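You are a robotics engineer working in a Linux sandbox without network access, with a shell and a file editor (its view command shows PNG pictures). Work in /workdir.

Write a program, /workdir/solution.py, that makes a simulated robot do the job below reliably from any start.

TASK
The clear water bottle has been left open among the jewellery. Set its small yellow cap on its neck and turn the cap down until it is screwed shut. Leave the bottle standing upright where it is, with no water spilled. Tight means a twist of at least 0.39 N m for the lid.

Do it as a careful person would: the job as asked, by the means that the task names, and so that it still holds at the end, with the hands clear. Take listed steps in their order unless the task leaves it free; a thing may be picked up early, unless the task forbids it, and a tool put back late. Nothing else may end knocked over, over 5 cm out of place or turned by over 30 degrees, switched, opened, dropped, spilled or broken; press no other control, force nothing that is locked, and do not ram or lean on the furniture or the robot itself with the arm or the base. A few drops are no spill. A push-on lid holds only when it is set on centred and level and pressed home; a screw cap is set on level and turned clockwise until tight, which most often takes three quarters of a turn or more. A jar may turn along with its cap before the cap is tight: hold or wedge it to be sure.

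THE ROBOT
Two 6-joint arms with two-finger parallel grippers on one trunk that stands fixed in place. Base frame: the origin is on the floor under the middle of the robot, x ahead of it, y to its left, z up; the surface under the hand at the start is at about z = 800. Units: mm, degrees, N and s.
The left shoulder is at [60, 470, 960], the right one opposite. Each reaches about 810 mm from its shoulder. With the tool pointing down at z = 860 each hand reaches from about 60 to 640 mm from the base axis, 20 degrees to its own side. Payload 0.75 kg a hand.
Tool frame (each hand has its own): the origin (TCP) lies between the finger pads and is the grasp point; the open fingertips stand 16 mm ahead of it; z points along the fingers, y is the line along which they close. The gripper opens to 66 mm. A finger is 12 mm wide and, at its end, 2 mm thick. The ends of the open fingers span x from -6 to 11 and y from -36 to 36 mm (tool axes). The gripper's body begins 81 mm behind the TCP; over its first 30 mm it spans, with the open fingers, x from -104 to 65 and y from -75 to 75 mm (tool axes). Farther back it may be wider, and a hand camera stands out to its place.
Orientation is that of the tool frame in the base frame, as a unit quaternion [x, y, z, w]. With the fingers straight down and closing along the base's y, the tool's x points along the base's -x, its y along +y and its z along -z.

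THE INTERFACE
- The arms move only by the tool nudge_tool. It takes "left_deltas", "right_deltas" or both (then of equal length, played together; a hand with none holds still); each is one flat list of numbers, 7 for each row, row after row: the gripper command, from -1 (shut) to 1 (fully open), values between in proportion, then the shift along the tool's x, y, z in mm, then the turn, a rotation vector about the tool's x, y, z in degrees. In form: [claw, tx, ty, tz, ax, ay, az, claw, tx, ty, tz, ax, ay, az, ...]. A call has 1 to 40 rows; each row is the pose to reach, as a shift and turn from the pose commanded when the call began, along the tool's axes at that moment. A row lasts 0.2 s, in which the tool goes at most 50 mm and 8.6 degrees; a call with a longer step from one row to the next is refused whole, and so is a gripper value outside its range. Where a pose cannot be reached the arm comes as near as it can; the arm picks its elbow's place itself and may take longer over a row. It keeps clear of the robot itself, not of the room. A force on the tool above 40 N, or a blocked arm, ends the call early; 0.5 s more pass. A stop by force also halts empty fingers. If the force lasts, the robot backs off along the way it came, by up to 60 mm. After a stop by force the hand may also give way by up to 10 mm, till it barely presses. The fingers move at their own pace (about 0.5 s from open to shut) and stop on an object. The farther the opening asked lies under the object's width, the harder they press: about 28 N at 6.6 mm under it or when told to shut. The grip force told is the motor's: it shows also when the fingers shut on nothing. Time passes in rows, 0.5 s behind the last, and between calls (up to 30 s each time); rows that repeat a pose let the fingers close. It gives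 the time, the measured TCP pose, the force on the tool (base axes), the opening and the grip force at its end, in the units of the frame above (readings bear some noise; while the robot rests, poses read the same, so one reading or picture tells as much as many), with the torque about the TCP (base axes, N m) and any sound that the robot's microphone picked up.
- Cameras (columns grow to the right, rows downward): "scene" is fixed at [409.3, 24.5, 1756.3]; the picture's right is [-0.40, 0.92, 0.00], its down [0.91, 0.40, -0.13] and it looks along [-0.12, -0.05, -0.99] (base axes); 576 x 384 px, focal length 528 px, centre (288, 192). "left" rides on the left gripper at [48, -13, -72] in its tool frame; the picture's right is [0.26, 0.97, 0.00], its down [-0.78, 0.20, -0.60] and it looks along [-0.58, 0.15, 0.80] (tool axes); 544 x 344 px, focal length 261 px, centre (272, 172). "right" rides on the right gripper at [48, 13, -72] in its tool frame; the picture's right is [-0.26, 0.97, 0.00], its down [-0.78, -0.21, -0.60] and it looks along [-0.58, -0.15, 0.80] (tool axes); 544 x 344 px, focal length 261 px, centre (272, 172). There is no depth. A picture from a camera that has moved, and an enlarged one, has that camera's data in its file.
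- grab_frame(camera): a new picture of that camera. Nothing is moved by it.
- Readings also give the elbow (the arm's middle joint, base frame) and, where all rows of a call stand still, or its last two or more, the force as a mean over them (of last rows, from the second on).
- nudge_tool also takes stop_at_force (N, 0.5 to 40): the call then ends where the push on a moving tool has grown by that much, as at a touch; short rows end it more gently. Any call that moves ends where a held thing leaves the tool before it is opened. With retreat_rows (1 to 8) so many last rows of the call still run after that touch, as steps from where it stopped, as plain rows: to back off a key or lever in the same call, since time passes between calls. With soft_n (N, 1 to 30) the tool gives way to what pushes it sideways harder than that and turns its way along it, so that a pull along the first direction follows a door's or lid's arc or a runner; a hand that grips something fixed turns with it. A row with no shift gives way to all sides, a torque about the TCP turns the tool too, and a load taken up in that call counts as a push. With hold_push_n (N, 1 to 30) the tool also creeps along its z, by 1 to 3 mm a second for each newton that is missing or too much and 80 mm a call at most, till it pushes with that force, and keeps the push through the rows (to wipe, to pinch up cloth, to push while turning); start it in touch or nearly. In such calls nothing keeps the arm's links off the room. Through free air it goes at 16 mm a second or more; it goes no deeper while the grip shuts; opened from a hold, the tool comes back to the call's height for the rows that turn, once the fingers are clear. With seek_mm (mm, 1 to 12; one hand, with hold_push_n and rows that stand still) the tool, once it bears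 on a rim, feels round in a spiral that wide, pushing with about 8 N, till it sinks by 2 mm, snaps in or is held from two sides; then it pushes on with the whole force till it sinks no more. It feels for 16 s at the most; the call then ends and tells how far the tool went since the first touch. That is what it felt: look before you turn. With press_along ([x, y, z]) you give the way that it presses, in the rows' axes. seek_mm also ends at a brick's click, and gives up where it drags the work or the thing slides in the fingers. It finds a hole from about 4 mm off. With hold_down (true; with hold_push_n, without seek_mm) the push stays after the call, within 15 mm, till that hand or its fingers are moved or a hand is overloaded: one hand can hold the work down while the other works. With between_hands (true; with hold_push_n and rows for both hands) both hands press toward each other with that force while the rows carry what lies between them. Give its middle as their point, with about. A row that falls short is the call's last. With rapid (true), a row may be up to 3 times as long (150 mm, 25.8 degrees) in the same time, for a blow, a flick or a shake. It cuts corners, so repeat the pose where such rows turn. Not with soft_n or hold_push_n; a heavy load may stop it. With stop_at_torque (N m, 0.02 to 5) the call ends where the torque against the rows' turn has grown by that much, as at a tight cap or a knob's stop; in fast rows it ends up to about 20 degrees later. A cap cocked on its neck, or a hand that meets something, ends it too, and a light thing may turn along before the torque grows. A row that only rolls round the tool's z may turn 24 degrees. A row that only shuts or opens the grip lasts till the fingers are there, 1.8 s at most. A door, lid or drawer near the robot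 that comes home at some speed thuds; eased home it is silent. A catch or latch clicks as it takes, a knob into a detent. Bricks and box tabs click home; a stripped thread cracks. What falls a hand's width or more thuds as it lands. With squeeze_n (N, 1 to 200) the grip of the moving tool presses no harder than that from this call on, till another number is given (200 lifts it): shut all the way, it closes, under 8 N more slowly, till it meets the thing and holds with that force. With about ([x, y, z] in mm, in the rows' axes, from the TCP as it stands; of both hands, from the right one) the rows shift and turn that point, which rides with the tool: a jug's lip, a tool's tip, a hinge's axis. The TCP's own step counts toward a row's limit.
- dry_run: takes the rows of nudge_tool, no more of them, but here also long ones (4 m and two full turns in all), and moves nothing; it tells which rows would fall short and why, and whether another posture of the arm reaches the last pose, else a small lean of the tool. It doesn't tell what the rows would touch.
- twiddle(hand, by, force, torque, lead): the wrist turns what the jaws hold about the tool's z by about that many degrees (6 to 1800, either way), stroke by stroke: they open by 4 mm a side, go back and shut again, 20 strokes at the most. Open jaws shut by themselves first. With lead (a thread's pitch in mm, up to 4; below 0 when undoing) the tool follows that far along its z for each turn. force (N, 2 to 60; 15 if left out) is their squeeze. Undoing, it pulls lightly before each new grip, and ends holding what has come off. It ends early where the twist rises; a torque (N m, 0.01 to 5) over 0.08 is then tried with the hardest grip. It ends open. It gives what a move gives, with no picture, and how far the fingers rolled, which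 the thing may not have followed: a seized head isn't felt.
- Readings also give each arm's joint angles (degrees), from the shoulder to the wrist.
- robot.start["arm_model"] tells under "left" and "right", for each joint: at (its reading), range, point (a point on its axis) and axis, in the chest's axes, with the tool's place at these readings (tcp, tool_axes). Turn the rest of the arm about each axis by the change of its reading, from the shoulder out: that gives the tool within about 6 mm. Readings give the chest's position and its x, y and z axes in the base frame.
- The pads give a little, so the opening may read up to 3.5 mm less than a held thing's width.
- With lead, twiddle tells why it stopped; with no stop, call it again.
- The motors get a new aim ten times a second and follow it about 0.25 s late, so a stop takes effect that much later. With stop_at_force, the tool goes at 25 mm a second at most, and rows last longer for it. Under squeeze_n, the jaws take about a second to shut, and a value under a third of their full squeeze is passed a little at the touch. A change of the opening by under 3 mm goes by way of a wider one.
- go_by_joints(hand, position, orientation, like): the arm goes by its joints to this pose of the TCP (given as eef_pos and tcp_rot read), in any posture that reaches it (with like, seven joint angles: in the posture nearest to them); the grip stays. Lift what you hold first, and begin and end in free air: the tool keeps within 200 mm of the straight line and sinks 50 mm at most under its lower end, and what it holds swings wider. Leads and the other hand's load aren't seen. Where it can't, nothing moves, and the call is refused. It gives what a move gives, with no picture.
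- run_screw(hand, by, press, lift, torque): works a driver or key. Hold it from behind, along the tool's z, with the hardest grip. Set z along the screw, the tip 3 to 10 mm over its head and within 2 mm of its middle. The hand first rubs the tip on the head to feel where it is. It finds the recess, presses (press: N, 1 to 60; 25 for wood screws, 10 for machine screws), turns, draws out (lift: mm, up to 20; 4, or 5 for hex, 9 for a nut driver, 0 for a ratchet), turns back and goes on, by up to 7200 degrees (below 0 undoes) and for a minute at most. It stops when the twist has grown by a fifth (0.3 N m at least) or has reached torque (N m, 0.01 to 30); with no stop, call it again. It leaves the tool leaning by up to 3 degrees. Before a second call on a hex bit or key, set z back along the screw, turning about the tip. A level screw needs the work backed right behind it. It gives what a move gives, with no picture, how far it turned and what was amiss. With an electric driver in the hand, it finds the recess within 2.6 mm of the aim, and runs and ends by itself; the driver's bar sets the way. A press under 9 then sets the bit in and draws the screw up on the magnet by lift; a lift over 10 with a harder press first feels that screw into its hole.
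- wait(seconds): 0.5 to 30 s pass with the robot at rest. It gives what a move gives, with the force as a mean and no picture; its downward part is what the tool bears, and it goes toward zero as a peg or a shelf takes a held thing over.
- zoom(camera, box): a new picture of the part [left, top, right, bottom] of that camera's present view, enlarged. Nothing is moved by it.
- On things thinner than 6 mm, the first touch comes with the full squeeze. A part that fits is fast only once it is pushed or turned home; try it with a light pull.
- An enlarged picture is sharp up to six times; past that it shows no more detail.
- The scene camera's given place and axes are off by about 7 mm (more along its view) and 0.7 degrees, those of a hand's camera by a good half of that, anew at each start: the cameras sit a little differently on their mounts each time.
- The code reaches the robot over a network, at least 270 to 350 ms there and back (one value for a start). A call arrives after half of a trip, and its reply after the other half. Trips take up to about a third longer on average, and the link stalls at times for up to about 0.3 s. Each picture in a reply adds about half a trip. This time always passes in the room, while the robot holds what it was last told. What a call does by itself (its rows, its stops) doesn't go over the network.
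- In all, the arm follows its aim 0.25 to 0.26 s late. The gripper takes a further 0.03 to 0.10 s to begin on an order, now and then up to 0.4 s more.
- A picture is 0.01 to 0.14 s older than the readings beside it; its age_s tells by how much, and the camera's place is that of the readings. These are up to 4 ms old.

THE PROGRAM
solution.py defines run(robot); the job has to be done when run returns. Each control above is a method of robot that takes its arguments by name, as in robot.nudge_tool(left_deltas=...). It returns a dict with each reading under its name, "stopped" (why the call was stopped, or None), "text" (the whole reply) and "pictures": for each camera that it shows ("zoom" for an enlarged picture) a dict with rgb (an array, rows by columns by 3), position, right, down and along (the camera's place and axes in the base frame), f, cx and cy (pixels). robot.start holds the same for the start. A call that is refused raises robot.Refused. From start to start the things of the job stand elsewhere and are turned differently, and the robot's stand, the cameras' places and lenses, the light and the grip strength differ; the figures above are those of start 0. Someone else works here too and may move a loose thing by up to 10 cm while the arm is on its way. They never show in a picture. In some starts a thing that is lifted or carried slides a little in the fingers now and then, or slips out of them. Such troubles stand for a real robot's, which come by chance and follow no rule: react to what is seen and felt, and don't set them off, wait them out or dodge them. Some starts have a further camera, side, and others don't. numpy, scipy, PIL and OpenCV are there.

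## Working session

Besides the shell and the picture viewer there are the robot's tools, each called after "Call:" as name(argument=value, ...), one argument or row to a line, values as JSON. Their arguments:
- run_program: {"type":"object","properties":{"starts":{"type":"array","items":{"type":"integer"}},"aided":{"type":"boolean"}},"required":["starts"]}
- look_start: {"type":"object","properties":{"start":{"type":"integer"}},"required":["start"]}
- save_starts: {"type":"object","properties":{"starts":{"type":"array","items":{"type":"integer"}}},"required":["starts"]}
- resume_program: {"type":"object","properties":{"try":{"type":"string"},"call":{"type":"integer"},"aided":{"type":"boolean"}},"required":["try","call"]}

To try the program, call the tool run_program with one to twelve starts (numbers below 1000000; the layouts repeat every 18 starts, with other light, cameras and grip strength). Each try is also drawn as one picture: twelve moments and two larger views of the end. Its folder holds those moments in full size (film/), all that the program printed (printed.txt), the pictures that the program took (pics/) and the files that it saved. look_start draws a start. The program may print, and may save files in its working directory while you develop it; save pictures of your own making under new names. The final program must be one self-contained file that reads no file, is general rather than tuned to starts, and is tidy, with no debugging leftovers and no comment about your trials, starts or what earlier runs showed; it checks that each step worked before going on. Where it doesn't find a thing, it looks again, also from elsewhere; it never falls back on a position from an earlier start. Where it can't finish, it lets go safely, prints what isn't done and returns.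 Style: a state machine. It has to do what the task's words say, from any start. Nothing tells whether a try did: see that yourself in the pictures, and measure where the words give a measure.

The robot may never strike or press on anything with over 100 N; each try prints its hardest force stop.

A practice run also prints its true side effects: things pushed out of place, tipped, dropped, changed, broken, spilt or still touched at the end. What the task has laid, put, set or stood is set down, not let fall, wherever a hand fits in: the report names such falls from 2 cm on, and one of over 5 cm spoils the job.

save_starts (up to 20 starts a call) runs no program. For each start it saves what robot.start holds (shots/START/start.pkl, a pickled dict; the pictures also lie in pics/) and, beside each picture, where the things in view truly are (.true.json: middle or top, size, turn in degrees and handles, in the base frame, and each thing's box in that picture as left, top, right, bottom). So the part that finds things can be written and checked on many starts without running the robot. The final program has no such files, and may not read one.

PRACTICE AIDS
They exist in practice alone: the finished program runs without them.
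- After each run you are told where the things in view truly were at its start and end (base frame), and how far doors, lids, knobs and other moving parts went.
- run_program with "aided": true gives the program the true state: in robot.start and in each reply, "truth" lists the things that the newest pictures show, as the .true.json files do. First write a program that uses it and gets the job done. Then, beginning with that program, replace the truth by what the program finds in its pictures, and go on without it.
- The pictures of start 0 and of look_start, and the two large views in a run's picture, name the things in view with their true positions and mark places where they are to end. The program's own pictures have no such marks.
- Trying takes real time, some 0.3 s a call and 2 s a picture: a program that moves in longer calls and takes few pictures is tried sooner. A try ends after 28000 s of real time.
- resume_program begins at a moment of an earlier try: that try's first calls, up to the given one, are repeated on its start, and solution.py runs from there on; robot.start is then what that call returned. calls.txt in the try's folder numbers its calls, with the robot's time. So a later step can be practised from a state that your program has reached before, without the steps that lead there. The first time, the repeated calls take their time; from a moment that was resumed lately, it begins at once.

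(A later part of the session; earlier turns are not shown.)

```bash
cd /workdir && cut -c1-230 runs/012_start0/log.txt; echo; cut -c1-230 runs/012_start14/log.txt | tail -42
```

```text
STATE prepare 0.0 turned 0 twist 0.00 heads 0 0 0 drift [0. 0. 0.]
#1 2.5 l [ 301.5  227.6 1137.4] e [ 1.  -1.8 -2.6] h-45 F [ 7 -8 10] Mz 0.06 0.02 Mt -0.04 g 66.1 0.0 q [ 45 -14  93   0  83   0] w[478  25 907]y34t1 l[370 -30 806]y-90t0
#3 5.8 r [ 300.6 -227.9 1137.1] e [ 0.3  1.9 -2.9] h45 F [8 9 9] Mz -0.05 0.06 Mt 0.02 g 66.1 0.2 q [ 45 -15  93   0  82   0] w[478  25 907]y34t1 l[370 -30 806]y-90t0
STATE locate 5.8 turned 0 twist 0.00 heads 0 0 0 drift [0. 0. 0.]
   p3 scene ring [ 474.1   19.4 1022.3] d [-0.2 -0.  10.5] tilt [0.4 1.7] 0.88 0.98
   p5 scene cap_ [370.2 -37.3 797.1] d [ 0.1 -0.6 -9.7] tilt [-0.7  0.1] 0.96 0.90
STATE pick_cap 5.8 turned 0 twist 0.00 heads 75 -5 -97 drift [0. 0. 0.]
#9 12.2 l [ 325.2  -20.6 1085. ] e [-3.1  2.1  0. ] h-19 F [-4 16 -7] Mz -0.20 -0.03 Mt 0.00 g 66.1 0.0 q [ 73  21  67 -38  67  62] w[478  25 907]y34t1 l[370 -30 806]y-90t0
#10 14.9 l [328.3 -24.  884.5] e [ 0.  -1.3  6.7] h-18 F [ 1 -4  6] Mz 0.31 -0.08 Mt -0.10 g 66.1 0.0 q [ 73  33  89 -56  44  92] w[478  25 907]y34t1 l[370 -30 806]y-90t0
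   p6 left cap_ [386.  -16.2 803.1] d [15.6 20.7 -3.4] tilt [-1.5 -1.2] 0.88 0.99 tool [20.9 26.2 94.3]
#12 18.5 l [381.1 -15.2 833.6] e [-2.1  1.6  2.6] h-18 F [-7 14  4] Mz 0.30 -0.04 Mt -0.06 g 66.1 0.0 q [ 68  40  86 -63  39  95] w[478  25 907]y34t1 l[370 -30 806]y-90t0
   p7 left cap_ [386.4 -20.3 804.2] d [ 0.4 -4.1  1.1] tilt [-1.2 -0.9] 0.84 0.88 tool [16.6 -4.1 25.1]
#14 20.3 l [383.3 -19.9 818.2] e [-0.8  1.3  3.3] h-19 F [-6 12  5] Mz 0.31 -0.04 Mt -0.11 g 66.1 0.0 q [ 67  43  85 -64  38  96] w[478  25 907]y34t1 l[370 -30 806]y-90t0
   p8 left cap_ [386.1 -20.8 804.6] d [-0.3 -0.5  0.4] tilt [-0.6 -1. ] 0.81 0.87 tool [ 7.8 -0.2 11.6]
#16 22.3 l [381.8 -19.7 815.8] e [ 1.6 -0.1  4.3] h-18 F [-3 14  4] Mz -0.24 -0.03 Mt 0.02 g 65.7 0.2 q [ 68  43  85 -63  38  96] w[478  25 907]y34t1 l[370 -30 806]y-90t0
   p9 left cap_ [386.1 -20.3 804.5] d [ 0.   0.5 -0. ] tilt [-0.5 -1. ] 0.82 0.87 tool [ 5.   0.6 11. ]
#18 24.6 l [381.4 -20.3 815.9] e [ 1.2 -0.7  4.4] h-18 F [-4  6  5] Mz 0.13 -0.06 Mt 0.03 g 30.8 28.1 q [ 68  43  85 -64  38  97] w[478  25 907]y34t1 l[370 -32 807]y-90t0
STATE lift_cap 24.6 turned 0 twist 0.00 heads 75 -5 -97 drift [0. 0. 0.]
#19 26.9 l [342.6  -6.7 858.5] e [  0.5   0.5 -13. ] h-18 F [  6 -14  -7] Mz -0.29 -0.03 Mt 0.03 g 30.8 27.8 q [ 71  34  91 -59  42  94] w[478  25 907]y34t1 l[331 -17 850]y-90t1
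#20 29.6 l [ 341.7   -9.7 1068.1] e [ -0.4  -2.5 -16.9] h-18 F [ 0 -1 -7] Mz -0.16 -0.02 Mt 0.03 g 30.8 27.7 q [ 72  22  69 -40  66  61] w[478  25 907]y34t1 l[ 335  -18 1063]y-90t2
#21 31.7 l [ 407.5  100.  1076. ] e [ 0.9 -5.2 -9. ] h-51 F [ 11 -12   2] Mz -0.01 -0.01 Mt 0.05 g 30.8 28.0 q [ 45   2  95   7  39 -10] w[478  25 907]y34t1 l[ 405   94 1073]y-121t2
STATE hold_bottle 31.7 turned 0 twist 0.00 heads 75 -5 -97 drift [0. 0. 0.]
#22 33.6 r [ 365.3 -115.4 1105.9] e [-0.  -5.1  0.9] h49 F [-10 -13 -11] Mz -0.04 0.03 Mt 0.01 g 66.1 0.0 q [49  8 73  0 79  0] w[478  25 907]y34t1 l[ 405   94 1073]y-121t2
#23 36.8 r [ 391.7  -79.2 1028. ] e [0.5 0.6 8. ] h50 F [1 3 5] Mz -0.08 0.03 Mt 0.09 g 66.1 0.1 q [ 50  10 128   0 -47   0] w[478  25 907]y34t1 l[ 405   95 1073]y-121t2
#24 38.7 r [ 447.   -72.4 1001.5] e [-3.2 -0.1  2. ] h74 F [-12  -6   3] Mz -0.24 -0.01 Mt 0.04 g 66.1 0.1 q [ 32  24 110 -53 -58  35] w[478  25 907]y34t1 l[ 405   95 1073]y-121t2
   p10 right ring [458.5  29.4 999.7] d [-16.8  10.1   0.2] tilt [-6.4  1.1] 0.84 0.74 tool [  1.9  16.2 101.2]
#26 42.1 r [447.6 -10.2 992.4] e [-2.3 -2.4  2.3] h75 F [-12 -11   3] Mz 0.26 -0.01 Mt -0.00 g 66.1 0.0 q [ 39  30 101 -48 -52  30] w[478  25 907]y34t1 l[ 405   95 1074]y-121t2
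   p11 right ring [458.9  26.4 999.3] d [ 0.4 -3.  -0.4] tilt [-6.   0.7] 0.72 0.74 tool [-6.7 -1.6 38.3]
#28 44.6 r [460.   24.9 991.2] e [-0.6 -3.   1.7] h75 F [-12 -12   4] Mz 0.16 0.02 Mt -0.03 g 66.1 0.0 q [ 41  35  92 -48 -48  31] w[478  25 907]y34t1 l[ 405   96 1074]y-121t2
   p12 right ring [459.3  26.6 997.4] d [ 0.4  0.2 -1.9] tilt [-7.4  1.3] 0.60 0.69 tool [-6.3  0.6  1.5]
#30 46.9 r [464.2  25.9 965.6] e [-2.  -0.1  1.4] h74 F [-10  -9   6] Mz -0.14 0.00 Mt -0.00 g 66.1 0.0 q [ 41  39  91 -46 -51  26] w[478  25 907]y34t1 l[ 405   96 1074]y-121t2
#31 48.2 r [462.7  26.3 960.9] e [-1.   2.1  4.1] h75 F [-3 -2  4] Mz -0.04 0.02 Mt 0.01 g 66.1 0.1 q [ 41  39  91 -46 -51  27] w[478  25 907]y34t1 l[ 405   96 1074]y-121t2
#32 49.6 r [465.3  24.8 959.8] e [ -0.5   2.3 -14.5] h74 F [12 12 -6] Mz 0.00 0.06 Mt -0.03 g 66.1 0.1 q [ 41  39  91 -46 -50  27] w[478  25 907]y34t1 l[ 405   96 1074]y-121t2
#33 51.2 r [464.8  24.6 960.6] e [ -1.    2.1 -13.7] h74 F [ 7  8 -1] Mz 0.00 -0.01 Mt 0.03 g 48.3 27.3 q [ 41  39  92 -46 -50  26] w[480  24 907]y34t1 l[ 405   96 1075]y-121t2
STATE survey_neck 51.2 turned 0 twist 0.00 heads 75 -5 -97 drift [0. 0. 0.]
#34 53.8 l [ 475.3   39.7 1075.1] e [-1.3  1.   2.2] h-97 F [-20  12  -8] Mz 0.13 0.08 Mt 0.02 g 30.8 28.1 q [ 34  36  44  40  78 -64] w[480  23 907]y34t1 l[ 472   33 1068]y-165t3
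   p13 left ring MISS [475.3  19.3 999.5]
STATE let_go_safely 53.8 turned 0 twist 0.00 heads 75 -5 -97 drift [0. 0. 0.]
#36 55.9 l [ 475.6   38.2 1086.7] e [-1.  -0.5  1.7] h-97 F [-22  15 -10] Mz 0.13 0.09 Mt 0.01 g 30.8 28.4 q [ 34  37  40  40  81 -62] w[480  23 907]y34t1 l[ 472   32 1079]y-166t3
#37 58.8 l [ 303.8  226.7 1138.4] e [ 3.3 -2.7 -1.6] h-45 F [10 -7  7] Mz -0.05 0.06 Mt 0.01 g 30.8 27.8 q [ 44 -14  93   1  82  -1] w[480  23 907]y34t1 l[ 300  223 1131]y-117t23
#38 60.3 r [465.4  24.1 960.7] e [ -0.4   1.6 -13.6] h74 F [ 7  5 -6] Mz 0.25 -0.01 Mt -0.03 g 66.1 0.0 q [ 41  39  92 -46 -50  26] w[479  25 907]y34t1 l[ 299  224 1131]y-117t23
#39 61.6 r [464.7  24.2 967.7] e [ -1.3   1.5 -20.1] h74 F [  6   5 -10] Mz 0.18 -0.04 Mt -0.01 g 66.1 0.0 q [ 41  38  92 -47 -49  28] w[479  25 907]y34t1 l[ 299  224 1131]y-117t23
#40 63.6 r [445.7 -51.6 973.9] e [  1.2   2.7 -13.9] h74 F [13  9 -8] Mz -0.25 -0.09 Mt 0.08 g 66.1 0.1 q [ 34  29 108 -49 -58  25] w[479  25 907]y34t1 l[ 299  225 1130]y-117t23
#41 65.5 r [ 393.1  -78.4 1012.9] e [ 1.9  1.4 -7.1] h50 F [ 9 10 -8] Mz 0.08 -0.05 Mt 0.02 g 66.1 0.1 q [ 50  12 128   0 -48   0] w[479  25 907]y34t1 l[ 299  225 1130]y-117t23
#42 68.8 r [ 362.7 -112.3 1106.3] e [-2.6 -2.   1.3] h50 F [-10 -12 -10] Mz 0.03 -0.03 Mt -0.01 g 66.1 0.0 q [50  8 73  0 78  0] w[479  25 907]y34t1 l[ 298  225 1130]y-117t23
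#43 70.8 r [ 301.7 -226.7 1138.8] e [ 1.4  3.1 -1.2] h45 F [8 9 7] Mz -0.02 -0.04 Mt 0.00 g 66.1 0.0 q [ 45 -15  93   0  82   0] w[479  25 907]y34t1 l[ 298  225 1130]y-117t23
#44 74.2 l [ 371.2  -35.5 1085.9] e [0.7 1.4 0.9] h-18 F [-7 21 -8] Mz -0.20 -0.03 Mt -0.05 g 30.8 28.5 q [ 69  28  55 -36  68  56] w[479  25 907]y34t1 l[ 365  -44 1082]y-90t1
#45 77.1 l [372.9 -36.9 858. ] e [ 2.4 -0.   8. ] h-18 F [ 1 -4  4] Mz 0.28 -0.05 Mt -0.07 g 30.8 27.5 q [ 69  40  81 -56  42  88] w[479  25 907]y34t1 l[362 -49 850]y-90t1
#46 78.6 l [372.3 -37.  849.5] e [ 1.8 -0.1  5.5] h-18 F [-1  2  5] Mz 0.25 -0.05 Mt -0.05 g 30.8 27.8 q [ 69  41  81 -56  41  89] w[479  25 907]y34t1 l[361 -49 841]y-90t1
#47 80.1 l [371.8 -37.7 844. ] e [ 1.3 -0.8  6. ] h-18 F [0 1 5] Mz 0.27 -0.05 Mt -0.06 g 30.8 27.6 q [ 69  41  81 -57  41  90] w[479  25 907]y34t1 l[360 -49 836]y-90t1
#48 81.7 l [372.  -38.6 839.8] e [ 1.5 -1.7  7.8] h-18 F [ 1 -4  4] Mz 0.31 -0.07 Mt -0.07 g 30.8 27.9 q [ 69  42  81 -58  40  91] w[479  25 907]y34t1 l[360 -50 831]y-90t1
#49 83.2 l [372.  -38.3 832.9] e [ 1.5 -1.4  6.9] h-18 F [ 0 -3  6] Mz 0.30 -0.05 Mt -0.07 g 30.8 28.0 q [ 69  43  81 -59  40  92] w[479  25 907]y34t1 l[360 -50 824]y-90t1
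#50 84.7 l [371.7 -37.7 825.6] e [ 1.2 -0.8  5.6] h-18 F [-3  4  4] Mz 0.32 -0.06 Mt -0.06 g 30.8 27.9 q [ 69  43  81 -59  40  93] w[479  25 907]y34t1 l[360 -49 817]y-90t1
#51 86.2 l [372.2 -38.4 821.7] e [ 1.7 -1.5  7.7] h-18 F [ 1 -4  5] Mz 0.29 -0.03 Mt -0.02 g 30.8 28.0 q [ 69  44  81 -60  39  94] w[479  25 907]y34t1 l[360 -50 813]y-90t1
#52 87.7 l [372.1 -37.8 815.6] e [ 1.6 -0.9  7.6] h-18 F [-2  6  6] Mz 0.31 -0.03 Mt -0.07 g 30.8 28.2 q [ 69  44  81 -61  39  95] w[479  25 907]y34t1 l[360 -49 807]y-90t1
#53 89.2 l [373.  -38.7 815.6] e [ 2.5 -1.8 13.6] h-19 F [-6 14 12] Mz 0.30 -0.03 Mt -0.01 g 30.8 28.0 q [ 69  45  81 -62  39  96] w[479  25 907]y34t1 l[361 -50 807]y-91t1
#54 90.7 l [367.8 -45.2 816.1] e [-2.7 -8.3 14.1] h-20 F [-4  1  9] Mz 0.21 -0.03 Mt 0.05 g 65.0 0.1 q [ 70  45  81 -62  38  96] w[479  25 907]y34t1 l[361 -50 806]y-91t0
#55 94.1 l [ 371.1  -40.  1067.4] e [  0.6  -3.1 -17.6] h-19 F [-1  2 -8] Mz -0.12 -0.04 Mt -0.00 g 65.7 0.0 q [ 69  30  55 -36  68  56] w[479  25 907]y34t1 l[361 -50 806]y-91t0
#56 96.8 l [ 303.6  226.1 1139.5] e [ 3.1 -3.3 -0.5] h-45 F [ 7 -8  6] Mz 0.04 -0.01 Mt 0.01 g 65.7 0.0 q [ 45 -14  92   0  82   0] w[479  25 907]y34t1 l[361 -50 806]y-91t0
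END 96.8 mount [ 1.6 -2.7  0.2] [-4.8 -3.6  1.2] cpu 4

   p5 scene cap_ [364.  -59.1 788.3] d [ -1.6  -3.2 -13.1] tilt [1.7 0.5] 0.96 0.94
STATE pick_cap 5.8 turned 0 twist 0.00 heads 56 -24 -81 drift [0. 0. 0.]
#9 11.8 l [ 342.   -11.1 1084.6] e [-1.6  6.1 -0.4] h-60 F [-8 14 -5] Mz 0.02 -0.03 Mt -0.00 g 66.0 0.0 q [60 12 81 -1 43  0] w[513 181 906]y2t0 l[370 -80 806]y-90t0
#10 14.5 l [344.5 -18.7 887.4] e [ 0.9 -1.5  9.6] h-60 F [ 3 -4  6] Mz 0.04 -0.06 Mt -0.06 g 66.0 0.0 q [ 60  25 101  -2   9   1] w[513 181 906]y2t0 l[370 -80 806]y-90t0
   p6 left cap_ [373.9 -82.  811. ] d [  7.8 -26.3   4.5] tilt [2.4 5.5] 0.92 0.99 tool [  5.3  -6.8 103.1]
#12 17.9 l [372.6 -77.1 840.6] e [-1.8  1.2  1.4] h-60 F [-11  10   7] Mz -0.05 0.02 Mt 0.06 g 66.0 0.0 q [ 59  40  86  37   6 -34] w[513 181 906]y2t0 l[370 -80 806]y-90t0
   p7 left cap_ [373.  -79.9 810. ] d [-0.8  2.1 -1. ] tilt [2.9 4.8] 0.89 1.00 tool [21.2  1.3 22.3]
#14 20.0 l [371.5 -75.2 823.1] e [ 0.8 -2.5  7.4] h-60 F [ 2 -1  2] Mz -0.32 -0.01 Mt 0.08 g 66.0 0.0 q [ 59  42  87  52   5 -50] w[513 181 906]y2t0 l[370 -80 806]y-90t0
   p8 left cap_ [374.7 -78.7 810.1] d [1.7 1.3 0.1] tilt [3.2 4.1] 0.90 0.88 tool [ 6.6  2.  12. ]
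#16 21.7 l [373.2 -73.  821.4] e [-0.9  0.4  4.3] h-60 F [-5  5  6] Mz 0.31 -0.05 Mt -0.09 g 66.0 0.0 q [ 59  42  87  53   5 -51] w[513 181 906]y2t0 l[370 -80 806]y-90t0
   p9 left cap_ [374.9 -78.4 810.5] d [0.2 0.3 0.4] tilt [3.3 3.7] 0.88 0.89 tool [ 4.5 -0.4 11.4]
#18 24.0 l [371.6 -73.7 821.3] e [-2.5 -0.3  4.2] h-60 F [-7  6  7] Mz 0.36 -0.02 Mt -0.14 g 30.2 32.8 q [ 59  42  87  49   5 -46] w[513 181 906]y2t0 l[369 -80 807]y-90t0
STATE lift_cap 24.0 turned 0 twist 0.00 heads 56 -24 -81 drift [0. 0. 0.]
#19 26.3 l [353.4 -39.  859.6] e [ -0.7  -0.2 -17.5] h-60 F [  8 -12 -10] Mz 0.20 -0.06 Mt -0.03 g 30.2 33.5 q [ 59  32  96  36   7 -33] w[513 181 906]y2t0 l[351 -45 845]y-90t2
#20 28.9 l [ 356.2  -38.8 1062. ] e [  2.1  -0.  -23. ] h-60 F [ 1  0 -9] Mz 0.03 -0.05 Mt -0.05 g 30.2 33.4 q [58 18 77  7 40 -3] w[513 181 906]y2t0 l[ 358  -44 1043]y-90t1
#21 32.7 l [ 447.1  286.3 1080.2] e [ 5.1 -0.1 -4.8] h-53 F [16 -4  2] Mz 0.17 0.01 Mt -0.02 g 30.2 33.1 q [ 13  -8 107  36  51 -55] w[513 181 906]y2t0 l[ 449  282 1056]y-84t4
STATE hold_bottle 32.7 turned 0 twist 0.00 heads 56 -24 -81 drift [0. 0. 0.]
#22 34.7 r [ 326.   -76.5 1109.5] e [-1.3 -5.1  4.5] h56 F [ -8 -12  -9] Mz -0.02 -0.14 Mt 0.05 g 66.0 0.0 q [56 10 70  0 80  0] w[513 181 906]y2t0 l[ 448  283 1056]y-84t4
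#23 38.0 r [ 349.3  -37.5 1028.7] e [-0.3  0.7  8.7] h56 F [0 2 6] Mz -0.05 -0.13 Mt 0.03 g 66.0 0.1 q [ 56  11 126   0 -47   0] w[513 181 906]y2t0 l[ 448  283 1056]y-84t4
#24 40.4 r [ 456.4  118.1 1002.2] e [ 0.6 -2.   2.7] h56 F [-10 -14   2] Mz -0.02 -0.12 Mt 0.02 g 66.0 0.0 q [ 56  42  76   0 -28   0] w[513 181 906]y2t0 l[ 447  283 1056]y-84t4
   p10 right ring [ 505.1  182.5 1006.8] d [ -3.6 -16.5   7.3] tilt [-5.   0.2] 0.81 0.77 tool [-4.1 -4.5 80.7]
#26 43.4 r [482.7 149.8 998.4] e [-2.3  0.5  2.4] h56 F [-14 -18   2] Mz -0.05 -0.09 Mt 0.07 g 66.0 0.0 q [ 56  51  60  -2 -21  -1] w[513 181 906]y2t0 l[ 447  283 1056]y-84t4
   p11 right ring [ 504.9  182.2 1005.9] d [-0.2 -0.3 -0.9] tilt [-6.5 -0.8] 0.70 0.76 tool [-7.5 -0.9 39.3]
#28 45.7 r [506.7 180.9 996.8] e [-0.2 -1.1  1.9] h56 F [-14 -27   2] Mz 0.02 -0.06 Mt -0.03 g 66.0 0.0 q [55 62 37 -3 -9 -2] w[513 181 906]y2t0 l[ 447  283 1056]y-84t4
   p12 right ring [ 505.   182.3 1005.6] d [ 0.1  0.1 -0.2] tilt [-7.6 -1.9] 0.62 0.75 tool [-9.   1.5  0.2]
#30 48.1 r [507.7 181.4 970. ] e [-1.1  1.5  8.7] h56 F [3 4 5] Mz -0.03 -0.09 Mt 0.09 g 66.0 0.0 q [ 55  65  37  -4 -11  -1] w[513 181 906]y2t0 l[ 447  283 1056]y-84t4
#31 50.2 r [506.2 182.2 968.6] e [-2.6  2.3  7.3] h57 F [-4 -5  5] Mz -0.08 -0.10 Mt -0.13 g 43.9 32.5 q [ 55  65  37  -6 -12   1] w[513 180 907]y3t0 l[ 447  283 1057]y-84t4
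STATE survey_neck 50.2 turned 0 twist 0.00 heads 56 -24 -81 drift [0. 0. 0.]
#32 52.1 l [ 505.1  223.5 1074.1] e [0.9 4.8 1.6] h-81 F [-16   4  -7] Mz 0.23 0.00 Mt 0.04 g 30.2 33.2 q [ 14  15  78  44  71 -76] w[513 180 907]y3t0 l[ 505  218 1050]y-112t3
   OUT OF VIEW
STATE let_go_safely 52.1 turned 0 twist 0.00 heads 56 -24 -81 drift [0. 0. 0.]
#33 53.2 l [ 505.4  221.9 1085.4] e [1.2 3.2 0.4] h-81 F [-15   4  -7] Mz 0.24 -0.05 Mt 0.01 g 30.2 32.7 q [ 14  16  76  43  73 -74] w[513 180 907]y3t0 l[ 506  216 1061]y-112t3
#34 55.7 l [ 304.3  229.5 1135. ] e [ 3.9 -0.1 -5. ] h-45 F [ 7 -6  2] Mz -0.04 -0.04 Mt 0.03 g 30.2 33.2 q [ 44 -15  94   0  82  -1] w[513 180 907]y3t0 l[ 305  235 1114]y-77t25
#35 57.1 r [507.5 181.4 968.8] e [-1.3  1.5  7.5] h56 F [-3 -7  3] Mz 0.03 -0.05 Mt -0.06 g 66.0 0.0 q [ 55  65  37  -4 -12  -1] w[513 181 906]y3t0 l[ 304  236 1114]y-77t26
#36 59.0 r [509.4 181.1 970.8] e [  0.2   0.6 -33.2] h56 F [ 0 -2 -8] Mz 0.05 -0.06 Mt -0.07 g 66.0 0.1 q [ 55  65  36  -6 -10   1] w[513 181 906]y3t0 l[ 303  236 1114]y-77t26
#37 61.1 r [464.3 117.3 981.1] e [ -0.4   3.3 -22.9] h56 F [11 17 -6] Mz 0.03 -0.03 Mt -0.04 g 66.0 0.0 q [ 55  44  75  -2 -29  -3] w[513 181 906]y3t0 l[ 303  236 1115]y-77t26
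#38 63.5 r [ 352.7  -35.2 1009.8] e [  3.1   3.  -10.2] h56 F [ 8 10 -5] Mz 0.06 -0.02 Mt -0.10 g 66.0 0.0 q [ 56  13 126   0 -48  -1] w[513 181 906]y3t0 l[ 303  236 1115]y-77t26
#39 66.9 r [ 326.2  -74.7 1106.7] e [-1.1 -3.3  1.7] h56 F [ -8 -13  -8] Mz 0.04 -0.02 Mt -0.03 g 66.0 0.1 q [56 10 71  0 78  0] w[513 181 906]y3t0 l[ 303  236 1115]y-77t26
#40 68.9 r [ 303.3 -225.7 1135.7] e [ 3.1  3.9 -4.3] h45 F [7 9 6] Mz -0.08 -0.03 Mt 0.03 g 66.0 0.1 q [ 45 -15  94   0  81   0] w[513 181 906]y3t0 l[ 303  236 1116]y-77t25
#41 71.4 l [ 334.8   83.1 1106.2] e [-31.2 138.8  21.2] h-53 F [  9 -13   6] Mz -0.05 0.00 Mt -0.01 g 0.0 23.6 q [55  2 85 -1 62  3] w[513 181 906]y3t0 l[334 104 819]y-73t83 heard: thud stopped in row 8 (left hand): the held thing
#42 73.3 l [ 299.9  232.4 1146. ] e [-0.5  2.8  6. ] h-45 F [  9 -10   8] Mz 0.02 0.04 Mt -0.01 g 0.0 23.7 q [ 44 -16  93   0  83   0] w[513 181 906]y3t0 l[310  92 806]y-33t180
END 73.3 mount [-8.3 -2.1  1.1] [-0.5 -0.8 -2.9] cpu 3
```

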